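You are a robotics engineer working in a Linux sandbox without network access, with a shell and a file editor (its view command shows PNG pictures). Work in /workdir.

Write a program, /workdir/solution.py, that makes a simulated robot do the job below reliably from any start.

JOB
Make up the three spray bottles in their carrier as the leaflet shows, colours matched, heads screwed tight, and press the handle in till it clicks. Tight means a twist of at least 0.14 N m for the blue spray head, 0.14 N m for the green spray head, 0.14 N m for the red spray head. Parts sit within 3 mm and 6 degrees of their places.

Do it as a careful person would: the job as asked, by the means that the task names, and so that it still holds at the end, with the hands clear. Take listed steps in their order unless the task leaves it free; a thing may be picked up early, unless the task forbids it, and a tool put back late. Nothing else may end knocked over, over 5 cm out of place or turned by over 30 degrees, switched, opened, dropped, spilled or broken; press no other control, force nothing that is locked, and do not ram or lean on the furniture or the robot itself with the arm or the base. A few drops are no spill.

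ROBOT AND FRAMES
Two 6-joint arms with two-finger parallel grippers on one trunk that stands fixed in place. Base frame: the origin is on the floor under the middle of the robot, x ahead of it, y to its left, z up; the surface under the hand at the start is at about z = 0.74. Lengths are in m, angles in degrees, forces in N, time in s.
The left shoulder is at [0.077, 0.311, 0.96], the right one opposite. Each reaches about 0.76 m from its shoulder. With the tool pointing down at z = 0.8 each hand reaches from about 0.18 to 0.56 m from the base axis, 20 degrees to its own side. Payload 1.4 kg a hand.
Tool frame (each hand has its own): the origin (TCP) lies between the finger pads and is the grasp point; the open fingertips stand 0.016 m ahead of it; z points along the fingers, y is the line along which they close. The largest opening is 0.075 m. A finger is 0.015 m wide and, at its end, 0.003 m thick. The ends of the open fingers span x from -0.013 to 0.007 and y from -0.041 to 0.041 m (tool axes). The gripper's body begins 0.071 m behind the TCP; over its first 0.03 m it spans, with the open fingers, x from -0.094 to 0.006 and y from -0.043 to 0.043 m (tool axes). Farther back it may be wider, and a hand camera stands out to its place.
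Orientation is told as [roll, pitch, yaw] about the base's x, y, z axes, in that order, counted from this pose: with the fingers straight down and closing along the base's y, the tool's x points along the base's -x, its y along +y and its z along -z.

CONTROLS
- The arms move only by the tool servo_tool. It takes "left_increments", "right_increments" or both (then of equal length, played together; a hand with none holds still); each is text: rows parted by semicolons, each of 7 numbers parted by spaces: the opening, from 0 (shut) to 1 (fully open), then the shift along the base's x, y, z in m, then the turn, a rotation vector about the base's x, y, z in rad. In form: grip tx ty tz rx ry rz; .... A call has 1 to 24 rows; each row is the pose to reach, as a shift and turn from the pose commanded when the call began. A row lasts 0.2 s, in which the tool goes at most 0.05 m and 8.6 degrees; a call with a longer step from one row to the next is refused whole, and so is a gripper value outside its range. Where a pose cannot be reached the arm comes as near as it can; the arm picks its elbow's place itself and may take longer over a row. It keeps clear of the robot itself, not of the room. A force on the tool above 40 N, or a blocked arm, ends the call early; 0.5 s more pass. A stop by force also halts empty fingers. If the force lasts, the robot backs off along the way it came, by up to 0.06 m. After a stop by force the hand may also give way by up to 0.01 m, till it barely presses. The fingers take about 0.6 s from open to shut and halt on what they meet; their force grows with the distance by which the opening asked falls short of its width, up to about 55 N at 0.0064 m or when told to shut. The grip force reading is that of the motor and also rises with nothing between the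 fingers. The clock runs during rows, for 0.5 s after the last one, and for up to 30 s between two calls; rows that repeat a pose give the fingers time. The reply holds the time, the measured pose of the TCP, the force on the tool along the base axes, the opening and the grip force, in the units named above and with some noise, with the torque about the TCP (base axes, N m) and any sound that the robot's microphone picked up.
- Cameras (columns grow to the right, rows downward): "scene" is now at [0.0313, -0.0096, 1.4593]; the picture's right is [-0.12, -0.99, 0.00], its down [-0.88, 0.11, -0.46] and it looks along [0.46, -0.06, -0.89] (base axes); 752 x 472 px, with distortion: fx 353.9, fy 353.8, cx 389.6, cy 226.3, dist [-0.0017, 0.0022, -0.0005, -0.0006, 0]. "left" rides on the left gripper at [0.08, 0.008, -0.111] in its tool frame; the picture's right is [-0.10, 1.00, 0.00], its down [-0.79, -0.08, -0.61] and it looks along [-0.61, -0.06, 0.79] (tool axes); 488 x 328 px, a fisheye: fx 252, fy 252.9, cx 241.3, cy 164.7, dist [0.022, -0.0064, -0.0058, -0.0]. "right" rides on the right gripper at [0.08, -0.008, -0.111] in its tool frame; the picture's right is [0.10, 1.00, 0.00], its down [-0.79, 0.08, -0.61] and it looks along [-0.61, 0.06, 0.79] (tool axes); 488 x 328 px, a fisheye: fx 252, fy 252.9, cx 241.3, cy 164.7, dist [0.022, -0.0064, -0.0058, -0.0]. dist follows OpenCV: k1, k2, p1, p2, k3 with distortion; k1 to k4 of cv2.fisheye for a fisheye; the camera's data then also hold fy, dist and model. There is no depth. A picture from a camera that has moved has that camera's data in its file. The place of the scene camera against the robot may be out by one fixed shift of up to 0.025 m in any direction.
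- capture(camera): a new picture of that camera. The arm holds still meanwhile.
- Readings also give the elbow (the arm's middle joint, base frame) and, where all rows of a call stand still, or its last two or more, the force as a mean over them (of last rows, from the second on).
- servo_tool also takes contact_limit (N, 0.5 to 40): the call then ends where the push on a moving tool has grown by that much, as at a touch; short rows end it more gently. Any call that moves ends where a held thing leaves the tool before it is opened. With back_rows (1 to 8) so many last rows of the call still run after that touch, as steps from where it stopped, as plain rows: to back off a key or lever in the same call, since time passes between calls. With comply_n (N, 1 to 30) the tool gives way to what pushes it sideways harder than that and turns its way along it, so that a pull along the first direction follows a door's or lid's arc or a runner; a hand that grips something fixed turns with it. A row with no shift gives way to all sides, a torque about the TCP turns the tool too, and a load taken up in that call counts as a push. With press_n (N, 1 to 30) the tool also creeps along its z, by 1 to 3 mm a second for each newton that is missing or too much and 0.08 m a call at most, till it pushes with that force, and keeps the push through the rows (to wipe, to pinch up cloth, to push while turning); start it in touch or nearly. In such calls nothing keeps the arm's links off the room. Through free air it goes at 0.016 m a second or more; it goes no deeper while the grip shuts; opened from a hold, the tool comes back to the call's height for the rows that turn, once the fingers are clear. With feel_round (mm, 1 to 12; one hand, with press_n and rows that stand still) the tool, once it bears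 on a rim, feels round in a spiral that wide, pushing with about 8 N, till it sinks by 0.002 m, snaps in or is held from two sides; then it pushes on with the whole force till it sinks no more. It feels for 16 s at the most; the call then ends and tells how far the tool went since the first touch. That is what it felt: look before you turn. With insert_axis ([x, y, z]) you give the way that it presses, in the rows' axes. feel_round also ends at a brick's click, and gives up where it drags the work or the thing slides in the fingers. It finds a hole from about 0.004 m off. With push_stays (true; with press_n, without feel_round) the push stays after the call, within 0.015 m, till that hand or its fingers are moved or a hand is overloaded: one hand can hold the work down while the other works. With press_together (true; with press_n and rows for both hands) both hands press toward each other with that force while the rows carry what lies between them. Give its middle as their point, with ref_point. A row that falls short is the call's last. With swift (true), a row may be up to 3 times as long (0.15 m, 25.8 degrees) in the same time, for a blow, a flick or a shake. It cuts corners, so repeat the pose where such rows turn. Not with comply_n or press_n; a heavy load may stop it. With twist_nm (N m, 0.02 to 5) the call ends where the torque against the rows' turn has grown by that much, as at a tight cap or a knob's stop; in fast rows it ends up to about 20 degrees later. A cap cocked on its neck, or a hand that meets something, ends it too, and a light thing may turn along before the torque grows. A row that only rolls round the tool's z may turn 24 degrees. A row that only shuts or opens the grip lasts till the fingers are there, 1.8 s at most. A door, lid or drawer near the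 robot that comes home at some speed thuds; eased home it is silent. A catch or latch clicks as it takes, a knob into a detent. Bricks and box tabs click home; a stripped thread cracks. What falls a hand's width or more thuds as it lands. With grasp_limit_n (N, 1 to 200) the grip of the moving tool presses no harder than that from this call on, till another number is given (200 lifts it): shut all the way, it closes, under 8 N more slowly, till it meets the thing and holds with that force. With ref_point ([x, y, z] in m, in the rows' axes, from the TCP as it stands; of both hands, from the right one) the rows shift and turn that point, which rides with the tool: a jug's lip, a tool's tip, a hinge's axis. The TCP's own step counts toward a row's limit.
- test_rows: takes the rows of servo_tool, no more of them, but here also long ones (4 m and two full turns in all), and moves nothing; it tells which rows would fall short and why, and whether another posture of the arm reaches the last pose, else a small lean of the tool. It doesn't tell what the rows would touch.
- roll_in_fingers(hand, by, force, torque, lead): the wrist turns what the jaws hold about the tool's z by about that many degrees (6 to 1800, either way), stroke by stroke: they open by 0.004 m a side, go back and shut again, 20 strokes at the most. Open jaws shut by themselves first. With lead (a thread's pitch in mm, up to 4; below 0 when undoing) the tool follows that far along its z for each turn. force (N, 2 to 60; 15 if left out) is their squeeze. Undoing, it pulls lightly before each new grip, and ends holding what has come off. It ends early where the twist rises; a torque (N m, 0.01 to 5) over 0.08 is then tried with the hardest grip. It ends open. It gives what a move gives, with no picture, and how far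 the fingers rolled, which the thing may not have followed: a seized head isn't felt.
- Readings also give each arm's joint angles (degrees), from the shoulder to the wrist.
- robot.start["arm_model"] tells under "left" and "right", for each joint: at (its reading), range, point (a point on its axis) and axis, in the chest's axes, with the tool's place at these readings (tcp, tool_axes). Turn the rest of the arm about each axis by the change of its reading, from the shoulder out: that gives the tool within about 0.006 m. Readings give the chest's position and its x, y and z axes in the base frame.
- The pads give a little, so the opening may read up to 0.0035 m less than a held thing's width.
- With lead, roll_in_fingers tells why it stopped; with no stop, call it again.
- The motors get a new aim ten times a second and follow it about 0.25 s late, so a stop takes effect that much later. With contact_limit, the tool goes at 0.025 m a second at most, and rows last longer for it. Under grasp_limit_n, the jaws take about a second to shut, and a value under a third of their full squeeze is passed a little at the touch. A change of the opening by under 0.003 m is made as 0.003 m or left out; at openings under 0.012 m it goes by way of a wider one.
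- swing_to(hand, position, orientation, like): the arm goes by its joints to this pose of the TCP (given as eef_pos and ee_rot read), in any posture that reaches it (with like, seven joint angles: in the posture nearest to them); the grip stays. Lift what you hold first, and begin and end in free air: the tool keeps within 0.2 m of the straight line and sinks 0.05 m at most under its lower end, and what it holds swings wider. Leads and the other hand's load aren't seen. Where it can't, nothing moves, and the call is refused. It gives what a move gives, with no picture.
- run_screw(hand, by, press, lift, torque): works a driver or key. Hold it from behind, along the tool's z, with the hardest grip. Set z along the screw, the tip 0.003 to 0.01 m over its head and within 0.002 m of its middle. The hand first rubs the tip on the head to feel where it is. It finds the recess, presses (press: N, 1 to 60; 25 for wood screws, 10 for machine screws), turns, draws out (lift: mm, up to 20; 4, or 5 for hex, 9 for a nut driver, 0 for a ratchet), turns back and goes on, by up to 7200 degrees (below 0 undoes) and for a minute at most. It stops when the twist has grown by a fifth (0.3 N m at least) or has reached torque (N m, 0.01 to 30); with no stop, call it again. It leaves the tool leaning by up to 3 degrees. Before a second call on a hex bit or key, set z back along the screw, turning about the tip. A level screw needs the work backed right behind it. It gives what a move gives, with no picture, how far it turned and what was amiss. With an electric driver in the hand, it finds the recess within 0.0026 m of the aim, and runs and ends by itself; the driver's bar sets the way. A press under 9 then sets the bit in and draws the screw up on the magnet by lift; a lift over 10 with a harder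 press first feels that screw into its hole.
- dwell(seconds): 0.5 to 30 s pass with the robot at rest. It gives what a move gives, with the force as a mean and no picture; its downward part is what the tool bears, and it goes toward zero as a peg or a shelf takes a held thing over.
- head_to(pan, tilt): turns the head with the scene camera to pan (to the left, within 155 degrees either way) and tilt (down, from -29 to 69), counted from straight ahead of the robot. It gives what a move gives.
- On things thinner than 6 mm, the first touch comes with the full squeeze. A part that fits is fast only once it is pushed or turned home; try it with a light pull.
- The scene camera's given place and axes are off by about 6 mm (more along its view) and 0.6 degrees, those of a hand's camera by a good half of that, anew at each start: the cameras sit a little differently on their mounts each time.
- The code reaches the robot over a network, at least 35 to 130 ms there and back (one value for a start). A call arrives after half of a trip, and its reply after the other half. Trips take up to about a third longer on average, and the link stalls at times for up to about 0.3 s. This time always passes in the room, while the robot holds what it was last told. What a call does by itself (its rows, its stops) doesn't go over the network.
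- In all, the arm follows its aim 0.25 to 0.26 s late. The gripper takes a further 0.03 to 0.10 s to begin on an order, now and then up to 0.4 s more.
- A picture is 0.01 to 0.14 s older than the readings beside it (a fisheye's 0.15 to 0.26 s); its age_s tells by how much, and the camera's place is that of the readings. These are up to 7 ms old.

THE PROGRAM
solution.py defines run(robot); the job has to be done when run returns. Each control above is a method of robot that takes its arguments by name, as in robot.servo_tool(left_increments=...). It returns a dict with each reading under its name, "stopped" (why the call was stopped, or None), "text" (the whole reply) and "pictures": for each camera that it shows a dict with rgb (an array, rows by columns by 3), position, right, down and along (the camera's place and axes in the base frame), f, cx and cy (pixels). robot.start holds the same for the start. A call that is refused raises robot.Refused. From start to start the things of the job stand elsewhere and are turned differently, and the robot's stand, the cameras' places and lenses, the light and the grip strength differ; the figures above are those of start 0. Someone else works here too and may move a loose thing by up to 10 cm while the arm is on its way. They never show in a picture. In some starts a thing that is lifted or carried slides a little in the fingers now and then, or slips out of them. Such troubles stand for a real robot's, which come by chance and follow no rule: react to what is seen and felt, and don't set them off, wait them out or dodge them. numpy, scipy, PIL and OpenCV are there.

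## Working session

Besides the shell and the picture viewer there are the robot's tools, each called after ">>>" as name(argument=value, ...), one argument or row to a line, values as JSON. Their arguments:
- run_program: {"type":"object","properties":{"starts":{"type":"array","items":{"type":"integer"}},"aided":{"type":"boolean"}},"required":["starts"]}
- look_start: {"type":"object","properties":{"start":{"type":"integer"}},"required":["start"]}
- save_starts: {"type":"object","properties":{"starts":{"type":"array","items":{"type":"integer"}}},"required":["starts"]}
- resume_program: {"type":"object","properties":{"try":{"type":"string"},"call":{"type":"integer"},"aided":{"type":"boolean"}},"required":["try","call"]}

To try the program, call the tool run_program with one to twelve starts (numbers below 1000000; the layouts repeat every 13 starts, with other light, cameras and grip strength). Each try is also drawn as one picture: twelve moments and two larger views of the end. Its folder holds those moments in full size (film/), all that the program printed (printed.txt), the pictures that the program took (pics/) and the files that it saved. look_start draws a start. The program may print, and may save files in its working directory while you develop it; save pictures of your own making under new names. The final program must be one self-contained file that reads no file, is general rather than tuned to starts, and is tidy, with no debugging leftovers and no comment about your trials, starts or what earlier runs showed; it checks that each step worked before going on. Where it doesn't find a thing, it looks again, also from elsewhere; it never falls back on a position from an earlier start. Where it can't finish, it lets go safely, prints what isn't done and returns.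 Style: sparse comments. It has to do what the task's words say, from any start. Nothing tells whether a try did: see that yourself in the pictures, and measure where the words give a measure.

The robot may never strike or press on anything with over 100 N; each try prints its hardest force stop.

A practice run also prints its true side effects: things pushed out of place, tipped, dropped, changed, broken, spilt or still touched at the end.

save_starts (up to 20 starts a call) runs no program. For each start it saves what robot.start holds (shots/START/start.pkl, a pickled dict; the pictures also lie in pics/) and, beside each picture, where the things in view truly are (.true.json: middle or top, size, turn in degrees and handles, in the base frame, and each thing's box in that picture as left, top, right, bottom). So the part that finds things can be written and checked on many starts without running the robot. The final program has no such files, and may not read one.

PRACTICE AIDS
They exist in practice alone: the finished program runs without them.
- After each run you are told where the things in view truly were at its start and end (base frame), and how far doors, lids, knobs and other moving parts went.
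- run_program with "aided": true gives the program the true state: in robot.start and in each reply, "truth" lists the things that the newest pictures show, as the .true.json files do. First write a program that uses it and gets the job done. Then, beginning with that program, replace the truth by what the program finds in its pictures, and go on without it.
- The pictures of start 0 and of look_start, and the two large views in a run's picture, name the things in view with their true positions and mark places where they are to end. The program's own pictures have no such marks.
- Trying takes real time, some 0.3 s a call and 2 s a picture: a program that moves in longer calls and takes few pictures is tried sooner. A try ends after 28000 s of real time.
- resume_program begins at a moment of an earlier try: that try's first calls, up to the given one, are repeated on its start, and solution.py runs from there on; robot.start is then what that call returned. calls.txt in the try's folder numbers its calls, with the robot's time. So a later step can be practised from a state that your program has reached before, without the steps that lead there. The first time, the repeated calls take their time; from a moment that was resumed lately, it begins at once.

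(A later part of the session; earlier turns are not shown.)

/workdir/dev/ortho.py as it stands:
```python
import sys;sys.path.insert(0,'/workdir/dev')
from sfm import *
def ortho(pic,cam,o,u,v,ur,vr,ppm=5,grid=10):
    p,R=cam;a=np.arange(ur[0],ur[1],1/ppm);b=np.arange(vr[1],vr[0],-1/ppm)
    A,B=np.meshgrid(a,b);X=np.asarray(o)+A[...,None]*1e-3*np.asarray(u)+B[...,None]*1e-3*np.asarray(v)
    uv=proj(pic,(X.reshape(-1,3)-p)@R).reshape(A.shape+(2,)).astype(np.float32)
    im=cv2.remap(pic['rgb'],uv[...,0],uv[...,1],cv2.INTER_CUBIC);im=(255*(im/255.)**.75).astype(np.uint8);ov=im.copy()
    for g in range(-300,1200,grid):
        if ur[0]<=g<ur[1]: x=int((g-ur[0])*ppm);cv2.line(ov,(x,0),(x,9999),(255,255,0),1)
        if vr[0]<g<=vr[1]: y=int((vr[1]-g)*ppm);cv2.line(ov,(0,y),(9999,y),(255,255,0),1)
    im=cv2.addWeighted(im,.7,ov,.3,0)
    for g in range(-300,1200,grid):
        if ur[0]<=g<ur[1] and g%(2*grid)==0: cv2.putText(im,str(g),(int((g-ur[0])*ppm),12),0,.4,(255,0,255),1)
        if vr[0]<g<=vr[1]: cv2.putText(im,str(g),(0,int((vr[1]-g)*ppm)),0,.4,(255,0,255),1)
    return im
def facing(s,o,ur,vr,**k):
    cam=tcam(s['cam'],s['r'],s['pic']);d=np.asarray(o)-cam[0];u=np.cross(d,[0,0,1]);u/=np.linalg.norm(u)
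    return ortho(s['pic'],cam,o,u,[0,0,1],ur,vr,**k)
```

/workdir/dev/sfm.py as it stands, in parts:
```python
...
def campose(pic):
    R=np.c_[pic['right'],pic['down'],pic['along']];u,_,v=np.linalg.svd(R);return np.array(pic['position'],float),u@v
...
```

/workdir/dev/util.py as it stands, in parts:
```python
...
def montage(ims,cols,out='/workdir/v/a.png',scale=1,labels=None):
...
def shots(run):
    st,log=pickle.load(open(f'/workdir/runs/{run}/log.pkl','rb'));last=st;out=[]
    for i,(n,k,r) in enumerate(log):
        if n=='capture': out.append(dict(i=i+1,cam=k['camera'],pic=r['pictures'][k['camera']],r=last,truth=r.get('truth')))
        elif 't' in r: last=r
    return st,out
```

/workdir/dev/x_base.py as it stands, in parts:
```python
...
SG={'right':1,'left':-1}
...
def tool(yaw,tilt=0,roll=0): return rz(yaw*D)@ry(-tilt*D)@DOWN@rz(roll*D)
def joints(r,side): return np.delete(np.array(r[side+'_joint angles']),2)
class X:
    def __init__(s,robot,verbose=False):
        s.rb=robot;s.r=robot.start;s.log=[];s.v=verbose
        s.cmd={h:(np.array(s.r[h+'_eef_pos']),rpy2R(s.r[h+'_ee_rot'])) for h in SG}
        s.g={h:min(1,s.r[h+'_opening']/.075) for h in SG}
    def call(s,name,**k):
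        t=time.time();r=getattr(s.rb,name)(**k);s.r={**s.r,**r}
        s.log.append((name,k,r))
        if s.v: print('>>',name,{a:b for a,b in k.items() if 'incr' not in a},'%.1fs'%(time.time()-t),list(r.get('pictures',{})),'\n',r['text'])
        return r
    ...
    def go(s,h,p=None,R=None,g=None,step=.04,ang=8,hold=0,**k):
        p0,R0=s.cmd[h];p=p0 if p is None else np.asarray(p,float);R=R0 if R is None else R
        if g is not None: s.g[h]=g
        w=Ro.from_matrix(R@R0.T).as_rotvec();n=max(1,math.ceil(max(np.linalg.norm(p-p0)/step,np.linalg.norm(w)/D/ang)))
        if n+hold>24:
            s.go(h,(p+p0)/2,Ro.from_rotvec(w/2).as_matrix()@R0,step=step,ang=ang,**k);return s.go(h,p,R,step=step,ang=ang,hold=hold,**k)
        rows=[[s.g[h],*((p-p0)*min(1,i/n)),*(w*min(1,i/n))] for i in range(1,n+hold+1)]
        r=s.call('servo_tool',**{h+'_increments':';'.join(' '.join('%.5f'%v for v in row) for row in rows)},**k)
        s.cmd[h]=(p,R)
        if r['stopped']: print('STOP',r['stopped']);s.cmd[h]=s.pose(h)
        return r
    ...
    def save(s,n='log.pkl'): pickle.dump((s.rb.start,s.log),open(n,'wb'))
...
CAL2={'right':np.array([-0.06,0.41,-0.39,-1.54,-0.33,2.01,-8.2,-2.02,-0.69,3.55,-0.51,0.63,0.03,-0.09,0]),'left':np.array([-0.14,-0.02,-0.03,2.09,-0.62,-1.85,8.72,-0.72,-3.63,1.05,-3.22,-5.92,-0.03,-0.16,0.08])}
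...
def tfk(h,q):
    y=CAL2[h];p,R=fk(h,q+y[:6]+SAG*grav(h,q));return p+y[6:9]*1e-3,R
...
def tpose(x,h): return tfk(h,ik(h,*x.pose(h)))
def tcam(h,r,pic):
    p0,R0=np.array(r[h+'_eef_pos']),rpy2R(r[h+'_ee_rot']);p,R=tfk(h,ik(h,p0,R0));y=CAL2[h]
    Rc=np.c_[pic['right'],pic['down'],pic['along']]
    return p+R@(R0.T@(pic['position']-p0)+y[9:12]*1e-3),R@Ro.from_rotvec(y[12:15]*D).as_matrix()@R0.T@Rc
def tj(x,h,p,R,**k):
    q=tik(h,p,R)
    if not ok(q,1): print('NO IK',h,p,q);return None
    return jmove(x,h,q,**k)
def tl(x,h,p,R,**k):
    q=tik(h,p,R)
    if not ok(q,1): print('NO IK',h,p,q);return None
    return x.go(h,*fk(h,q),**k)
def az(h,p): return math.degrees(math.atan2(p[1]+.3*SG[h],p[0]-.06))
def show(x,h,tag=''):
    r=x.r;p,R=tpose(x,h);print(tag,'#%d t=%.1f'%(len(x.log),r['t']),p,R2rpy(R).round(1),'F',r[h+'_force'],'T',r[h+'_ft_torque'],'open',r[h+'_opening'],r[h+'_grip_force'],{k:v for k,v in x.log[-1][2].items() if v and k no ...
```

View /workdir/v/a.png

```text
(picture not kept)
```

```bash
cd /workdir; python3 -c "
import sys;sys.path.insert(0,'dev')
from ortho import *
st,S=shots('005_start2');S={s['i']:s for s in S}
out=[]
for i,ax in ((58,0),(71,0),(64,1),(67,0),(77,1),(75,1)):
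    s=S[i];p,R=tfk('right',joints(s['r'],'right'))
    cam=tcam('left',s['r'],s['pic']) if s['cam']=='left' else campose(s['pic'])
    print(i,R.T@(cam[0]-p))
montage([S[i]['pic']['rgb'][::-1,::-1] for i in (58,61,64,67,71,74)],3,'v/b.png')
"
```

```text
58 [-0.1972  0.2394  0.011 ]
71 [0.2951 0.1043 0.0078]
64 [-0.3088  0.0328  0.0101]
67 [-0.2062 -0.2336  0.007 ]
77 [0.2239 0.1305 0.1735]
75 [-0.3381  0.2248 -0.3536]
```

View /workdir/v/b.png

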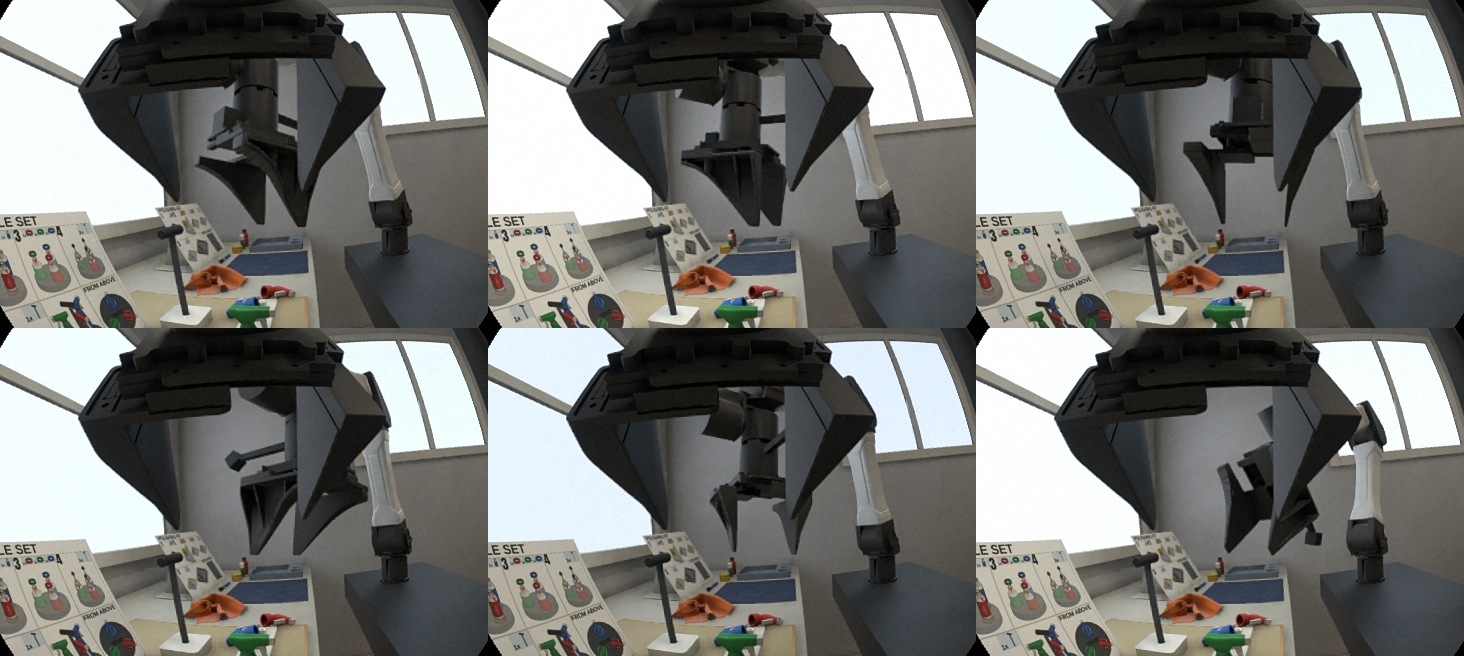

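```bash
cd /workdir; python3 -c "
import sys;sys.path.insert(0,'dev')
from ortho import *
st,S=shots('005_start2');S={s['i']:s for s in S}
out=[]
for i,ax,off in ((61,0,[0,.04,0]),(88,0,[0,0,0]),(64,1,[-.09,0,0]),(91,1,[-.09,0,0]),(98,1,[0,0,0]),(104,0,[0,0,0])):
    s=S[i];p,R=tfk('right',joints(s['r'],'right'))
    cam=tcam('left',s['r'],s['pic'])
    print(i,R.T@(cam[0]-p))
    pic=dict(s['pic']);pic['rgb']=(255*(pic['rgb']/255.)**.7).astype(np.uint8)
    out.append(ortho(pic,cam,p+R@off,R[:,ax],-R[:,2],(-120,120),(-30,230),ppm=2,grid=20))
montage(out,3)
"
```

```text
61 [0.1097 0.2919 0.0072]
88 [0.1094 0.2925 0.0072]
64 [-0.3088  0.0328  0.0101]
91 [-0.3085  0.0333  0.0107]
98 [0.2943 0.1057 0.0069]
104 [0.224  0.1332 0.1727]
```

View /workdir/v/a.png

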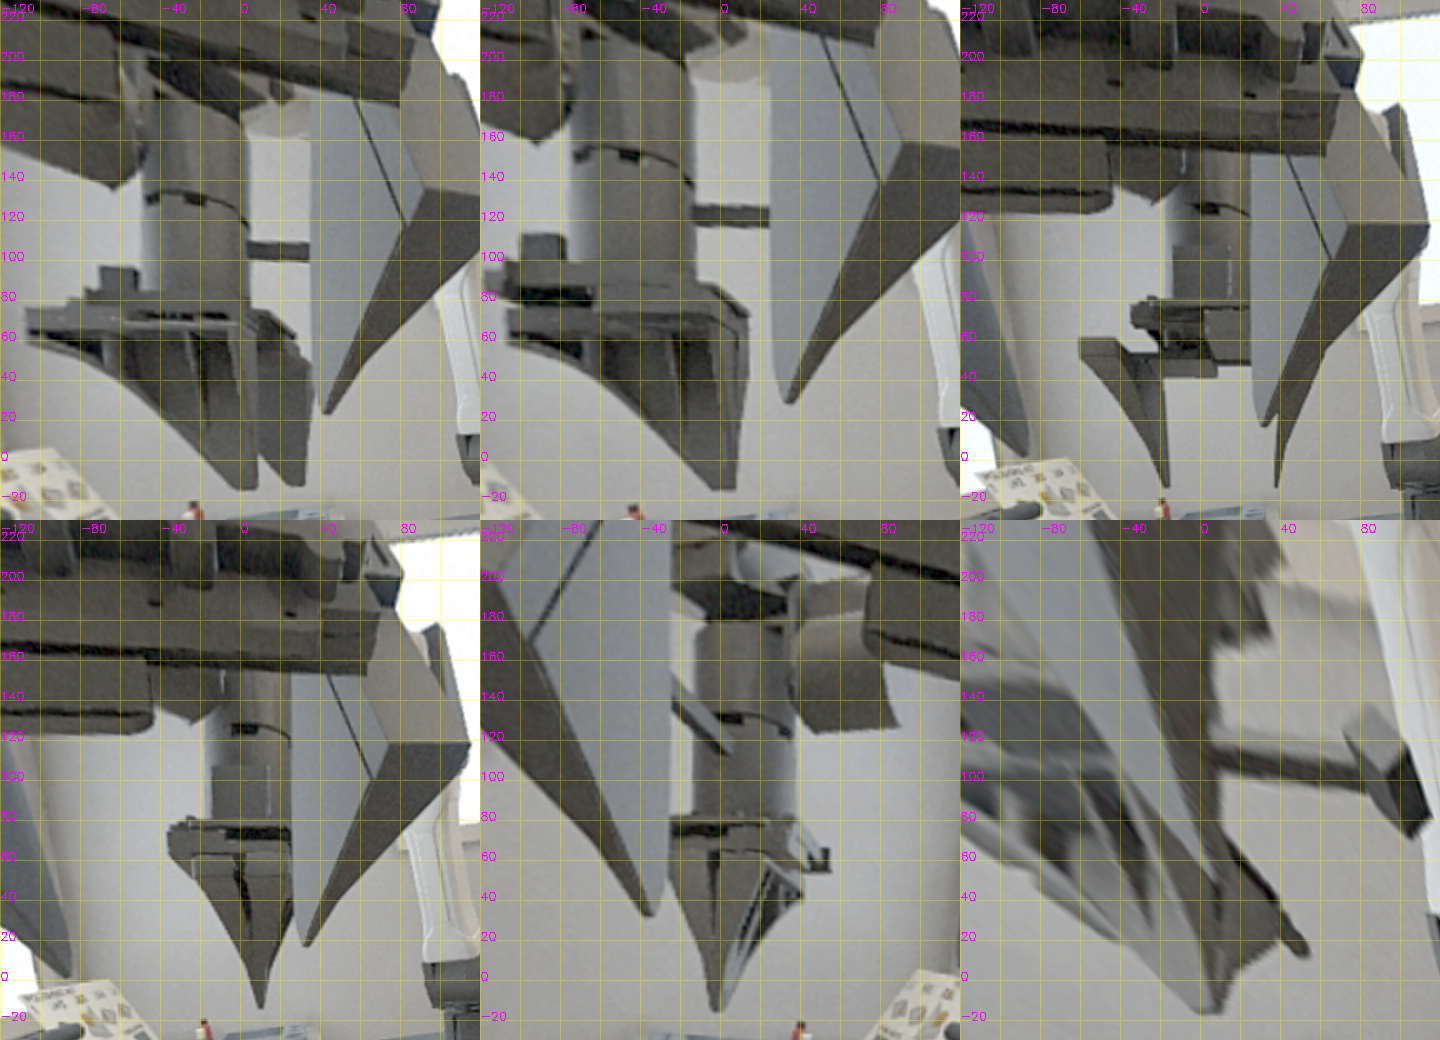

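```bash
cd /workdir
cat >> dev/x_base.py <<'E'
def truth(x,*names,cam='scene'):
    r=x.call('capture',camera=cam)
    for t in r['truth']:
        if any(n in t['name'] for n in names): print('    TRUE',t['name'],t['centre'],t.get('yaw'),t.get('tilt'),t.get('foot_top_z'),{k:v for k,v in t.items() if k not in ('name','centre','yaw','tilt','foot_top_z','size','box')})
    return {t['name']:t for t in r['truth']}
E
cat > dev/x4.py <<'E'
def run(robot):
    x=X(robot);h='left'
    x.call('head_to',pan=0,tilt=55)
    b=np.array([.439,.161,.749]);w=np.array([.3668,-.0432,.789]);up=np.array([0,0,1.])
    R=tool(az(h,b),25);R2=tool(az(h,w),25)
    tj(x,h,b+up*.22,R);tl(x,h,b+up*.121,R,hold=2);show(x,h,'at neck');truth(x,'red spray b',cam=h)
    x.go(h,g=0,hold=4,grasp_limit_n=25);show(x,h,'shut');truth(x,'red spray b',cam=h)
    tl(x,h,b+up*.20,R,hold=2);show(x,h,'lifted');truth(x,'red spray b',cam=h)
    tj(x,h,w+up*.135,R2);show(x,h,'over');truth(x,'red spray b','carrier',cam=h);truth(x,'red spray b','carrier')
    tl(x,h,w+up*.08,R2,contact_limit=5,step=.005);show(x,h,'down');truth(x,'red spray b','carrier')
    p,_=tpose(x,h);tl(x,h,p-up*.01,R2,contact_limit=15,step=.002);show(x,h,'down2');truth(x,'red spray b','carrier')
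    x.go(h,g=1,hold=4);show(x,h,'open');truth(x,'red spray b','carrier')
    tl(x,h,w+up*.17,R2);truth(x,'red spray b','carrier',cam=h)
    # ring
    b=np.array([.346,.241,.749]);R=tool(-75,15)
    tj(x,h,b+up*.2,R);tl(x,h,b+up*.03,R,hold=2);show(x,h,'over ring');truth(x,'green neck',cam=h)
    tl(x,h,b+up*.005,R,contact_limit=4,step=.004);show(x,h,'touch');truth(x,'green neck',cam=h)
    tl(x,h,b+up*.019,R,hold=2);show(x,h,'at ring')
    x.go(h,g=0,hold=4,grasp_limit_n=15);show(x,h,'shut');truth(x,'green neck',cam=h)
    tl(x,h,b+up*.2,R,hold=2);show(x,h,'lifted');truth(x,'green neck',cam=h)
    R2=tool(az(h,w),15)
    tj(x,h,w+up*.13,R2);show(x,h,'over');truth(x,'green neck','red spray b',cam=h)
    x.save()
E
cat dev/x_base.py dev/x4.py > solution.py
```

```text
(no output)
```

>>> run_program(
  starts=[2],
  aided=true,
)

```text
start 2: the program ran to its end; ended at 40 s after 31 calls; force stops 0; side effects: spray ring green is still touched; picture: runs/006_start2/film.png
truly, at the start (base frame, m): bottle carrier middle [0.394, 0.008, 0.769], turned -88.0 degrees; blue spray bottle middle [0.336, 0.415, 0.815], turned 97.0 degrees; blue neck ring middle [0.333, 0.314, 0.754], turned -27.0 degrees; dip tube middle [0.527, 0.339, 0.823], turned -90.0 degrees; green spray bottle middle [0.613, 0.348, 0.815], turned 100.0 degrees; green neck ring middle [0.346, 0.241, 0.754], turned 35.0 degrees; dip tube middle [0.528, 0.279, 0.822], turned -90.0 degrees; red spray bottle middle [0.439, 0.161, 0.815], turned -44.0 degrees; red neck ring middle [0.466, 0.429, 0.752], turned -109.0 degrees; dip tube middle [0.528, 0.219, 0.822], turned -90.0 degrees; blue spray head middle [0.416, -0.274, 0.768], turned 86.0 degrees; green spray head middle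 [0.37, -0.152, 0.791], turned 0.0 degrees; red spray head middle [0.353, -0.373, 0.761], turned -45.0 degrees; carrying handle middle [0.526, -0.191, 0.864], turned -90.0 degrees; drying rack middle [0.381, -0.227, 0.759], turned -90.0 degrees; brown carton right bottom flap middle [0.334, 0.72, 0.744], turned to -0.0 degrees (shut 90.0, open 0.0)
truly, at the end (base frame, m): bottle carrier middle [0.394, 0.008, 0.769], turned -88.0 degrees; blue spray bottle middle [0.336, 0.415, 0.815], turned 97.0 degrees; blue neck ring middle [0.333, 0.314, 0.754], turned -27.0 degrees; dip tube middle [0.527, 0.339, 0.822], turned -90.0 degrees; green spray bottle middle [0.613, 0.348, 0.815], turned 100.0 degrees; green neck ring middle [0.367, -0.047, 0.907], turned 60.0 degrees; red spray bottle middle [0.366, -0.043, 0.82], turned -70.0 degrees; red neck ring middle [0.466, 0.429, 0.751], turned -109.0 degrees; blue spray head middle [0.416, -0.274, 0.768], turned 86.0 degrees; green spray head middle [0.37, -0.152, 0.791], turned 0.0 degrees; red spray head middle [0.353, -0.373, 0.761], turned -45.0 degrees; carrying handle middle [0.526, -0.191, 0.864], turned -90.0 degrees; drying rack middle [0.381, -0.227, 0.759], turned -90.0 degrees; beige work board middle [0.529, 0.029, 0.744], turned -90.0 degrees; handle stand middle [0.526, -0.191, 0.764], turned -90.0 degrees; spray bottle leaflet middle [0.693, 0.06, 0.882], turned -90.0 degrees
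truly, parts that move: brown carton right bottom flap turns from 90 (shut) to 0 (open) degrees: -0 at the start, -0 to -0 on the way, -0 at the end

    TRUE bottle carrier [0.394, 0.008, 0.769] -88.0 0 [0.749, 0.789] {}
    TRUE red spray bottle [0.366, -0.042, 0.821] -72.0 0 [0.754, 0.887] {}
down2 #14 t=19.1 [ 0.3684 -0.0476  0.8728] [ -0.1 -26.3 -48.2] F [-1.7, 1.0, 12.1] T [0.08, 0.11, -0.01] open 0.0243 21.0 {}
    TRUE bottle carrier [0.394, 0.008, 0.769] -88.0 0 [0.749, 0.789] {}
    TRUE red spray bottle [0.368, -0.045, 0.821] -70.0 3 [0.753, 0.89] {}
open #16 t=22.4 [ 0.3696 -0.0482  0.8751] [ -0.3 -26.6 -48.1] F [-0.4, -0.5, -0.7] T [0.01, -0.01, 0.01] open 0.075 0.1 {}
    TRUE bottle carrier [0.394, 0.008, 0.769] -88.0 0 [0.749, 0.789] {}
    TRUE red spray bottle [0.366, -0.043, 0.82] -70.0 0 [0.754, 0.887] {}
    TRUE bottle carrier [0.394, 0.008, 0.769] -88.0 0 [0.749, 0.789] {}
    TRUE red spray bottle [0.366, -0.043, 0.82] -70.0 0 [0.754, 0.887] {}
over ring #21 t=28.2 [0.3475 0.2408 0.7802] [  0.4 -14.7 -74.9] F [0.3, 0.5, 0.2] T [-0.02, 0.02, 0.02] open 0.075 0.0 {}
    TRUE green neck ring [0.346, 0.241, 0.754] 35.0 0 [0.749, 0.76] {}
STOP stopped in row 7 (left hand): the force on the tool changed by as much as was asked; the commanded pose now lies on the row's line, as far along as the tool got
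touch #23 t=30.1 [0.3466 0.2411 0.7628] [  0.1 -14.6 -74.8] F [1.1, -0.1, 3.8] T [-0.01, 0.16, 0.0] open 0.075 0.2 {'stopped': "stopped in row 7 (left hand): the force on the tool changed by as much as was asked; the commanded pose now lies on the row's line, as far along as the tool got", 'stopped in row 7 (left hand)': "the force on the tool changed by as much as was asked; the commanded pose now lies on the row's line, as far along as the tool got"}
    TRUE green neck ring [0.346, 0.241, 0.754] 35.0 0 [0.749, 0.76] {}
at ring #25 t=31.3 [0.3471 0.2404 0.7666] [  0.1 -15.  -75.2] F [0.6, 0.0, -0.4] T [0.03, -0.01, -0.01] open 0.075 0.1 {}
shut #26 t=35.2 [0.3464 0.24   0.7674] [ -0.  -15.1 -75.1] F [-1.1, 0.3, 0.6] T [0.0, 0.02, -0.01] open 0.0384 13.5 {}
    TRUE green neck ring [0.347, 0.241, 0.755] 34.0 0 [0.749, 0.76] {}
lifted #28 t=37.2 [0.3467 0.2424 0.9454] [  0.  -15.2 -74.9] F [-0.1, -0.1, 0.2] T [-0.02, 0.0, 0.02] open 0.0384 13.6 {}
    TRUE green neck ring [0.345, 0.243, 0.932] 34.0 0 [0.926, 0.937] {}
over #30 t=39.8 [ 0.3676 -0.0468  0.921 ] [ -0.1 -15.5 -48.7] F [-1.1, 1.9, -0.4] T [-0.05, -0.01, -0.05] open 0.0384 14.6 {}
    TRUE green neck ring [0.367, -0.047, 0.907] 60.0 0 [0.901, 0.912] {}
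    TRUE red spray bottle [0.366, -0.043, 0.82] -70.0 0 [0.754, 0.887] {}
```

```bash
cd /workdir; head -28 runs/006_start2/printed.txt | cut -c1-260
```

```text
at neck #3 t=5.8 [0.4384 0.1604 0.8702] [ -0.1 -24.8 -20.3] F [0.8, 0.0, 0.8] T [-0.03, 0.05, -0.02] open 0.075 0.1 {}
    TRUE red spray bottle [0.439, 0.161, 0.815] -44.0 0 [0.749, 0.882] {}
shut #5 t=10.0 [0.4395 0.1601 0.8698] [ -0.1 -25.  -20.2] F [-1.2, -0.7, 0.1] T [-0.01, 0.0, -0.02] open 0.0246 21.2 {}
    TRUE red spray bottle [0.44, 0.16, 0.817] -44.0 0 [0.75, 0.884] {}
lifted #7 t=11.4 [0.4392 0.1605 0.9474] [ -0.1 -24.8 -20.1] F [0.0, 1.1, -1.1] T [0.01, -0.02, 0.02] open 0.0246 20.7 {}
    TRUE red spray bottle [0.439, 0.161, 0.894] -44.0 0 [0.827, 0.961] {}
over #9 t=13.6 [ 0.3682 -0.0425  0.9243] [ -0.2 -24.8 -48.1] F [-0.4, -0.2, -0.5] T [0.0, 0.03, 0.04] open 0.0246 20.9 {}
    TRUE bottle carrier [0.394, 0.008, 0.769] -88.0 0 [0.749, 0.789] {}
    TRUE red spray bottle [0.367, -0.043, 0.87] -72.0 0 [0.803, 0.936] {}
    TRUE bottle carrier [0.394, 0.008, 0.769] -88.0 0 [0.749, 0.789] {}
    TRUE red spray bottle [0.367, -0.043, 0.87] -72.0 0 [0.803, 0.936] {}
STOP stopped in row 11 (left hand): the force on the tool changed by as much as was asked; the commanded pose now lies on the row's line, as far along as the tool got
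down #12 t=16.7 [ 0.3664 -0.0426  0.8748] [ -0.2 -25.  -48.2] F [-0.4, -0.2, 4.1] T [0.04, -0.03, 0.01] open 0.0246 20.8 {'stopped': "stopped in row 11 (left hand): the force on the tool changed by as much as was asked; the commanded pose now lies on the row's
    TRUE bottle carrier [0.394, 0.008, 0.769] -88.0 0 [0.749, 0.789] {}
    TRUE red spray bottle [0.366, -0.042, 0.821] -72.0 0 [0.754, 0.887] {}
down2 #14 t=19.1 [ 0.3684 -0.0476  0.8728] [ -0.1 -26.3 -48.2] F [-1.7, 1.0, 12.1] T [0.08, 0.11, -0.01] open 0.0243 21.0 {}
    TRUE bottle carrier [0.394, 0.008, 0.769] -88.0 0 [0.749, 0.789] {}
    TRUE red spray bottle [0.368, -0.045, 0.821] -70.0 3 [0.753, 0.89] {}
open #16 t=22.4 [ 0.3696 -0.0482  0.8751] [ -0.3 -26.6 -48.1] F [-0.4, -0.5, -0.7] T [0.01, -0.01, 0.01] open 0.075 0.1 {}
    TRUE bottle carrier [0.394, 0.008, 0.769] -88.0 0 [0.749, 0.789] {}
    TRUE red spray bottle [0.366, -0.043, 0.82] -70.0 0 [0.754, 0.887] {}
    TRUE bottle carrier [0.394, 0.008, 0.769] -88.0 0 [0.749, 0.789] {}
    TRUE red spray bottle [0.366, -0.043, 0.82] -70.0 0 [0.754, 0.887] {}
over ring #21 t=28.2 [0.3475 0.2408 0.7802] [  0.4 -14.7 -74.9] F [0.3, 0.5, 0.2] T [-0.02, 0.02, 0.02] open 0.075 0.0 {}
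    TRUE green neck ring [0.346, 0.241, 0.754] 35.0 0 [0.749, 0.76] {}
STOP stopped in row 7 (left hand): the force on the tool changed by as much as was asked; the commanded pose now lies on the row's line, as far along as the tool got
touch #23 t=30.1 [0.3466 0.2411 0.7628] [  0.1 -14.6 -74.8] F [1.1, -0.1, 3.8] T [-0.01, 0.16, 0.0] open 0.075 0.2 {'stopped': "stopped in row 7 (left hand): the force on the tool changed by as much as was asked; the commanded pose now lies on the row's line, 
    TRUE green neck ring [0.346, 0.241, 0.754] 35.0 0 [0.749, 0.76] {}
```

```bash
cd /workdir; python3 - <<'E'
s=open('dev/x_base.py').read()
s=s.replace("s.rb=robot;s.r=robot.start;","s.rb=robot;s.r=robot.start if 't' in robot.start else robot.dwell(seconds=.5);")
s=s.replace("s.g={h:min(1,s.r[h+'_opening']/.075) for h in SG}","s.g={h:0 if s.r[h+'_grip_force']>3 else min(1,s.r[h+'_opening']/.075) for h in SG}")
s=s.replace("print('STOP',r['stopped']);","")
s=s.replace("and 'allow' not in k})","and 'allow' not in k and not k.startswith('stopped')},(x.log[-1][2]['stopped'] or '')[:70])")
open('dev/x_base.py','w').write(s)
E
cat > dev/x5.py <<'E'
def run(robot):
    x=X(robot);h='left';up=np.array([0,0,1.])
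    w=np.array([.366,-.043,.887])
    p,R=tpose(x,h);p=p+[-.0008,.004,0]
    tl(x,h,p,R,hold=2);truth(x,'green neck',cam=h)
    p[2]=.865;tl(x,h,p,R,contact_limit=4,step=.004);show(x,h,'down');truth(x,'green neck','red spray b',cam=h)
    x.go(h,g=.7,hold=3);truth(x,'green neck','red spray b',cam=h)
    p[2]=.95;tl(x,h,p,R)
    b=np.array([.528,.219,.891]);R=tool(az(h,b),50)
    tj(x,h,b+up*.05,R,g=.5);tl(x,h,b-up*.008,R,hold=2);show(x,h,'at tube');x.call('capture',camera=h)
    x.go(h,g=0,hold=4,grasp_limit_n=15);show(x,h,'shut');x.call('capture',camera=h)
    tl(x,h,b+up*.06,R,hold=2,step=.015);show(x,h,'lifted');truth(x,'tube',cam=h)
    R2=tool(az(h,w),50)
    tl(x,h,np.array([.47,.15,1.04]),R);tj(x,h,w+up*.137,R2);show(x,h,'over');truth(x,'tube','red spray b',cam=h)
    tl(x,h,w+up*.04,R2,step=.01,hold=2);show(x,h,'in');truth(x,'tube','red spray b',cam=h)
    tl(x,h,w,R2,step=.004,contact_limit=4);show(x,h,'down');truth(x,'tube','red spray b',cam=h)
    x.go(h,g=.5,hold=3);tl(x,h,w+up*.06,R2);truth(x,'tube','red spray b','green neck',cam=h)
    tj(x,h,np.array([.27,.12,.97]),tool(-55,45),g=1)
    h='right';b=np.array([.361,-.152,.825]);R=tool(0,0)
    tj(x,h,b+up*.1,R,g=.6);tl(x,h,b-up*.013,R,hold=2);show(x,h,'at head')
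    x.go(h,g=0,hold=4,grasp_limit_n=30);show(x,h,'shut');truth(x,'green spray h',cam=h)
    tl(x,h,b+up*.14,R,hold=2);show(x,h,'lifted');truth(x,'green spray h',cam=h)
    tj(x,h,w+up*.08,tool(90,0));show(x,h,'over');truth(x,'green spray h','red spray b',cam=h);truth(x,'green spray h','red spray b',cam='left')
    x.save()
E
cat dev/x_base.py dev/x5.py > solution.py
```

```text
(no output)
```

>>> resume_program(
  try="runs/006_start2",
  call=31,
  aided=true,
)

```text
start 2: the program ran to its end; ended at 77 s after 33 calls; force stops 0; side effects: spray head green is still touched; picture: runs/007_start2/film.png
truly, at the start (base frame, m): bottle carrier middle [0.394, 0.008, 0.769], turned -88.0 degrees; blue spray bottle middle [0.336, 0.415, 0.815], turned 97.0 degrees; blue neck ring middle [0.333, 0.314, 0.754], turned -27.0 degrees; dip tube middle [0.527, 0.339, 0.823], turned -90.0 degrees; green spray bottle middle [0.613, 0.348, 0.815], turned 100.0 degrees; green neck ring middle [0.346, 0.241, 0.754], turned 35.0 degrees; dip tube middle [0.528, 0.279, 0.822], turned -90.0 degrees; red spray bottle middle [0.439, 0.161, 0.815], turned -44.0 degrees; red neck ring middle [0.466, 0.429, 0.752], turned -109.0 degrees; dip tube middle [0.528, 0.219, 0.822], turned -90.0 degrees; blue spray head middle [0.416, -0.274, 0.768], turned 86.0 degrees; green spray head middle [0.37, -0.152, 0.791], turned 0.0 degrees; red spray head middle [0.353, -0.373, 0.761], turned -45.0 degrees; carrying handle middle [0.526, -0.191, 0.864], turned -90.0 degrees; drying rack middle [0.381, -0.227, 0.759], turned -90.0 degrees; brown carton right bottom flap middle [0.334, 0.72, 0.744], turned to -0.0 degrees (shut 90.0, open 0.0)
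truly, at the end (base frame, m): bottle carrier middle [0.394, 0.008, 0.769], turned -88.0 degrees; blue spray bottle middle [0.336, 0.415, 0.815], turned 97.0 degrees; blue neck ring middle [0.333, 0.314, 0.754], turned -27.0 degrees; dip tube middle [0.527, 0.339, 0.822], turned -90.0 degrees; green spray bottle middle [0.613, 0.348, 0.815], turned 100.0 degrees; green neck ring middle [0.367, -0.042, 0.864], turned 44.0 degrees; dip tube middle [0.528, 0.279, 0.822], turned -90.0 degrees; red spray bottle middle [0.366, -0.042, 0.82], turned -72.0 degrees; red neck ring middle [0.466, 0.429, 0.751], turned -109.0 degrees; dip tube middle [0.366, -0.042, 0.833], turned -129.0 degrees; blue spray head middle [0.416, -0.274, 0.768], turned 86.0 degrees; green spray head middle [0.371, -0.151, 0.944], turned 0.0 degrees; red spray head middle [0.353, -0.373, 0.761], turned -45.0 degrees; carrying handle middle [0.526, -0.191, 0.864], turned -90.0 degrees; drying rack middle [0.381, -0.227, 0.759], turned -90.0 degrees; handle stand middle [0.526, -0.191, 0.764], turned -90.0 degrees
truly, parts that move: brown carton right bottom flap turns from 90 (shut) to 0 (open) degrees: -0 at the start, -0 to -0 on the way, -0 at the end
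222 12.6 {} 
    TRUE dip tube [0.527, 0.339, 0.822] -90.0 0 [0.754, 0.891] {}
    TRUE dip tube [0.528, 0.279, 0.822] -90.0 0 [0.754, 0.891] {}
    TRUE red spray bottle [0.366, -0.043, 0.82] -70.0 0 [0.754, 0.887] {}
    TRUE dip tube [0.364, -0.042, 0.958] -127.0 1 [0.889, 1.027] {}
in #18 t=60.4 [ 0.3662 -0.0406  0.9263] [ -0.1 -49.8 -47.5] F [-0.4, 0.2, 0.9] T [0.02, 0.05, 0.0] open 0.0222 12.9 {} 
    TRUE dip tube [0.527, 0.339, 0.822] -90.0 0 [0.754, 0.891] {}
    TRUE dip tube [0.528, 0.279, 0.822] -90.0 0 [0.754, 0.891] {}
    TRUE red spray bottle [0.366, -0.043, 0.82] -70.0 0 [0.754, 0.887] {}
    TRUE dip tube [0.365, -0.041, 0.864] -127.0 1 [0.795, 0.932] {}
down #20 t=63.3 [ 0.3716 -0.0464  0.8975] [ -0.1 -52.5 -47.5] F [1.1, -1.0, 0.0] T [-0.01, 0.01, -0.03] open 0.0222 12.4 {} stopped in row 10 (left hand): the force on the tool changed by as muc
    TRUE dip tube [0.527, 0.339, 0.822] -90.0 0 [0.754, 0.891] {}
    TRUE dip tube [0.528, 0.279, 0.822] -90.0 0 [0.754, 0.891] {}
    TRUE red spray bottle [0.369, -0.044, 0.822] -72.0 3 [0.753, 0.89] {}
    TRUE dip tube [0.37, -0.045, 0.835] -128.0 3 [0.766, 0.904] {}
    TRUE dip tube [0.527, 0.339, 0.822] -90.0 0 [0.754, 0.891] {}
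    TRUE green neck ring [0.367, -0.042, 0.864] 44.0 0 [0.859, 0.87] {}
    TRUE dip tube [0.528, 0.279, 0.822] -90.0 0 [0.754, 0.891] {}
    TRUE red spray bottle [0.366, -0.042, 0.82] -72.0 0 [0.754, 0.887] {}
    TRUE dip tube [0.366, -0.042, 0.833] -129.0 0 [0.765, 0.902] {}
at head #27 t=72.1 [ 0.3602 -0.1505  0.8118] [0.4 0.  0. ] F [0.3, -0.1, 0.0] T [-0.01, -0.02, 0.03] open 0.045 0.0 {} 
shut #28 t=74.7 [ 0.3595 -0.1505  0.8107] [0.2 0.  0. ] F [-0.9, -1.2, -0.2] T [-0.02, 0.01, 0.03] open 0.0213 27.9 {} 
    TRUE green spray head [0.37, -0.152, 0.791] 0.0 0 [0.757, 0.824] {}
lifted #30 t=76.5 [ 0.363  -0.1506  0.9651] [0.1 0.2 0.1] F [-0.6, 0.2, -1.0] T [0.02, 0.03, 0.01] open 0.0213 27.6 {} 
    TRUE green spray head [0.371, -0.151, 0.944] 0.0 0 [0.91, 0.978] {}
NO IK right [ 0.366 -0.043  0.967] [ 44.0223  38.8407  54.429   87.9647  90.3387 -48.0477]
over #31 t=76.5 [ 0.363  -0.1506  0.9651] [0.1 0.2 0.1] F [-0.6, 0.2, -1.0] T [0.02, 0.03, 0.01] open 0.0213 27.6 {} 
    TRUE red spray bottle [0.366, -0.042, 0.82] -72.0 0 [0.754, 0.887] {}
    TRUE green spray head [0.371, -0.151, 0.944] 0.0 0 [0.91, 0.978] {}
    TRUE red spray bottle [0.366, -0.042, 0.82] -72.0 0 [0.754, 0.887] {}
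    TRUE green spray head [0.371, -0.151, 0.944] 0.0 0 [0.91, 0.978] {}
```

```bash
cd /workdir; ls runs | tail -1; head -20 runs/007*/printed.txt | cut -c1-230; tail -3 runs/007*/calls.txt
```

```text
007_start2
    TRUE green neck ring [0.363, -0.041, 0.903] 60.0 0 [0.897, 0.908] {}
down #3 t=42.8 [ 0.3652 -0.0416  0.9052] [ -0.1 -15.3 -48.5] F [-0.9, 0.6, -0.7] T [0.01, -0.03, 0.01] open 0.0381 12.8 {} stopped in row 6 (left hand): the force on the tool changed by as much
    TRUE green neck ring [0.365, -0.041, 0.891] 58.0 11 [0.881, 0.901] {}
    TRUE red spray bottle [0.366, -0.043, 0.82] -70.0 0 [0.754, 0.887] {}
    TRUE green neck ring [0.366, -0.042, 0.864] 46.0 0 [0.859, 0.87] {}
    TRUE red spray bottle [0.366, -0.043, 0.82] -70.0 0 [0.754, 0.887] {}
at tube #9 t=49.3 [0.528  0.2212 0.8824] [  0.2 -49.9  -9.7] F [-0.3, 0.3, 0.4] T [0.02, -0.03, 0.02] open 0.0372 0.0 {} 
shut #11 t=51.9 [0.5279 0.2213 0.8824] [  0.3 -50.   -9.7] F [0.1, -0.2, 1.4] T [0.0, 0.04, 0.02] open 0.0222 11.7 {} 
lifted #13 t=53.9 [0.5296 0.2212 0.9477] [  0.3 -49.9  -9.8] F [-0.2, -0.7, -1.6] T [0.01, -0.03, 0.01] open 0.0222 12.7 {} 
    TRUE dip tube [0.527, 0.339, 0.822] -90.0 0 [0.754, 0.891] {}
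    TRUE dip tube [0.528, 0.279, 0.822] -90.0 0 [0.754, 0.891] {}
    TRUE dip tube [0.529, 0.22, 0.887] -89.0 1 [0.818, 0.955] {}
    TRUE tube stand [0.528, 0.279, 0.771] -90.0 0 [0.749, 0.794] {}
over #16 t=57.4 [ 0.3654 -0.0411  1.0216] [ -0.1 -49.6 -47.5] F [1.0, -1.2, 0.4] T [0.03, 0.02, 0.05] open 0.0222 12.6 {} 
    TRUE dip tube [0.527, 0.339, 0.822] -90.0 0 [0.754, 0.891] {}
    TRUE dip tube [0.528, 0.279, 0.822] -90.0 0 [0.754, 0.891] {}
    TRUE red spray bottle [0.366, -0.043, 0.82] -70.0 0 [0.754, 0.887] {}
    TRUE dip tube [0.364, -0.042, 0.958] -127.0 1 [0.889, 1.027] {}
in #18 t=60.4 [ 0.3662 -0.0406  0.9263] [ -0.1 -49.8 -47.5] F [-0.4, 0.2, 0.9] T [0.02, 0.05, 0.0] open 0.0222 12.9 {} 
    TRUE dip tube [0.527, 0.339, 0.822] -90.0 0 [0.754, 0.891] {}
62 76.6 s capture
63 76.6 s capture
64 76.7 s capture
```

```bash
cd /workdir; cat > dev/x6.py <<'E'
def run(robot):
    x=X(robot);h='right';up=np.array([0,0,1.])
    w=np.array([.3665,-.041,.887]);N=('green spray h','red spray b','carrier')
    def st(tag):
        show(x,h,tag);T={t['name']:t for t in x.call('capture',camera='left')['truth']}
        print('      ',[(n[:5],T[n]['centre'],T[n]['yaw'],T[n]['tilt'],T[n]['foot_top_z'][1]) for n in ('green spray head','red spray bottle','bottle carrier') if n in T])
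    tj(x,h,np.array([.35,-.13,.965]),tool(130,0))
    R=tool(140,0)
    tl(x,h,w+up*.073,R,hold=2);st('over')
    tl(x,h,w+up*.02,R,contact_limit=4,step=.003);st('down')
    x.go(h,g=.6,hold=3);st('open')
    x.call('dwell',seconds=2);st('wait')
    x.go(h,g=0,hold=3,grasp_limit_n=30);st('shut')
    p,_=tpose(x,h)
    for yaw in (110,80,50,20,-10,-40):
        tl(x,h,p,tool(yaw,0),ang=6);st(yaw)
    x.save()
E
cat dev/x_base.py dev/x6.py > solution.py
```

```text
(no output)
```

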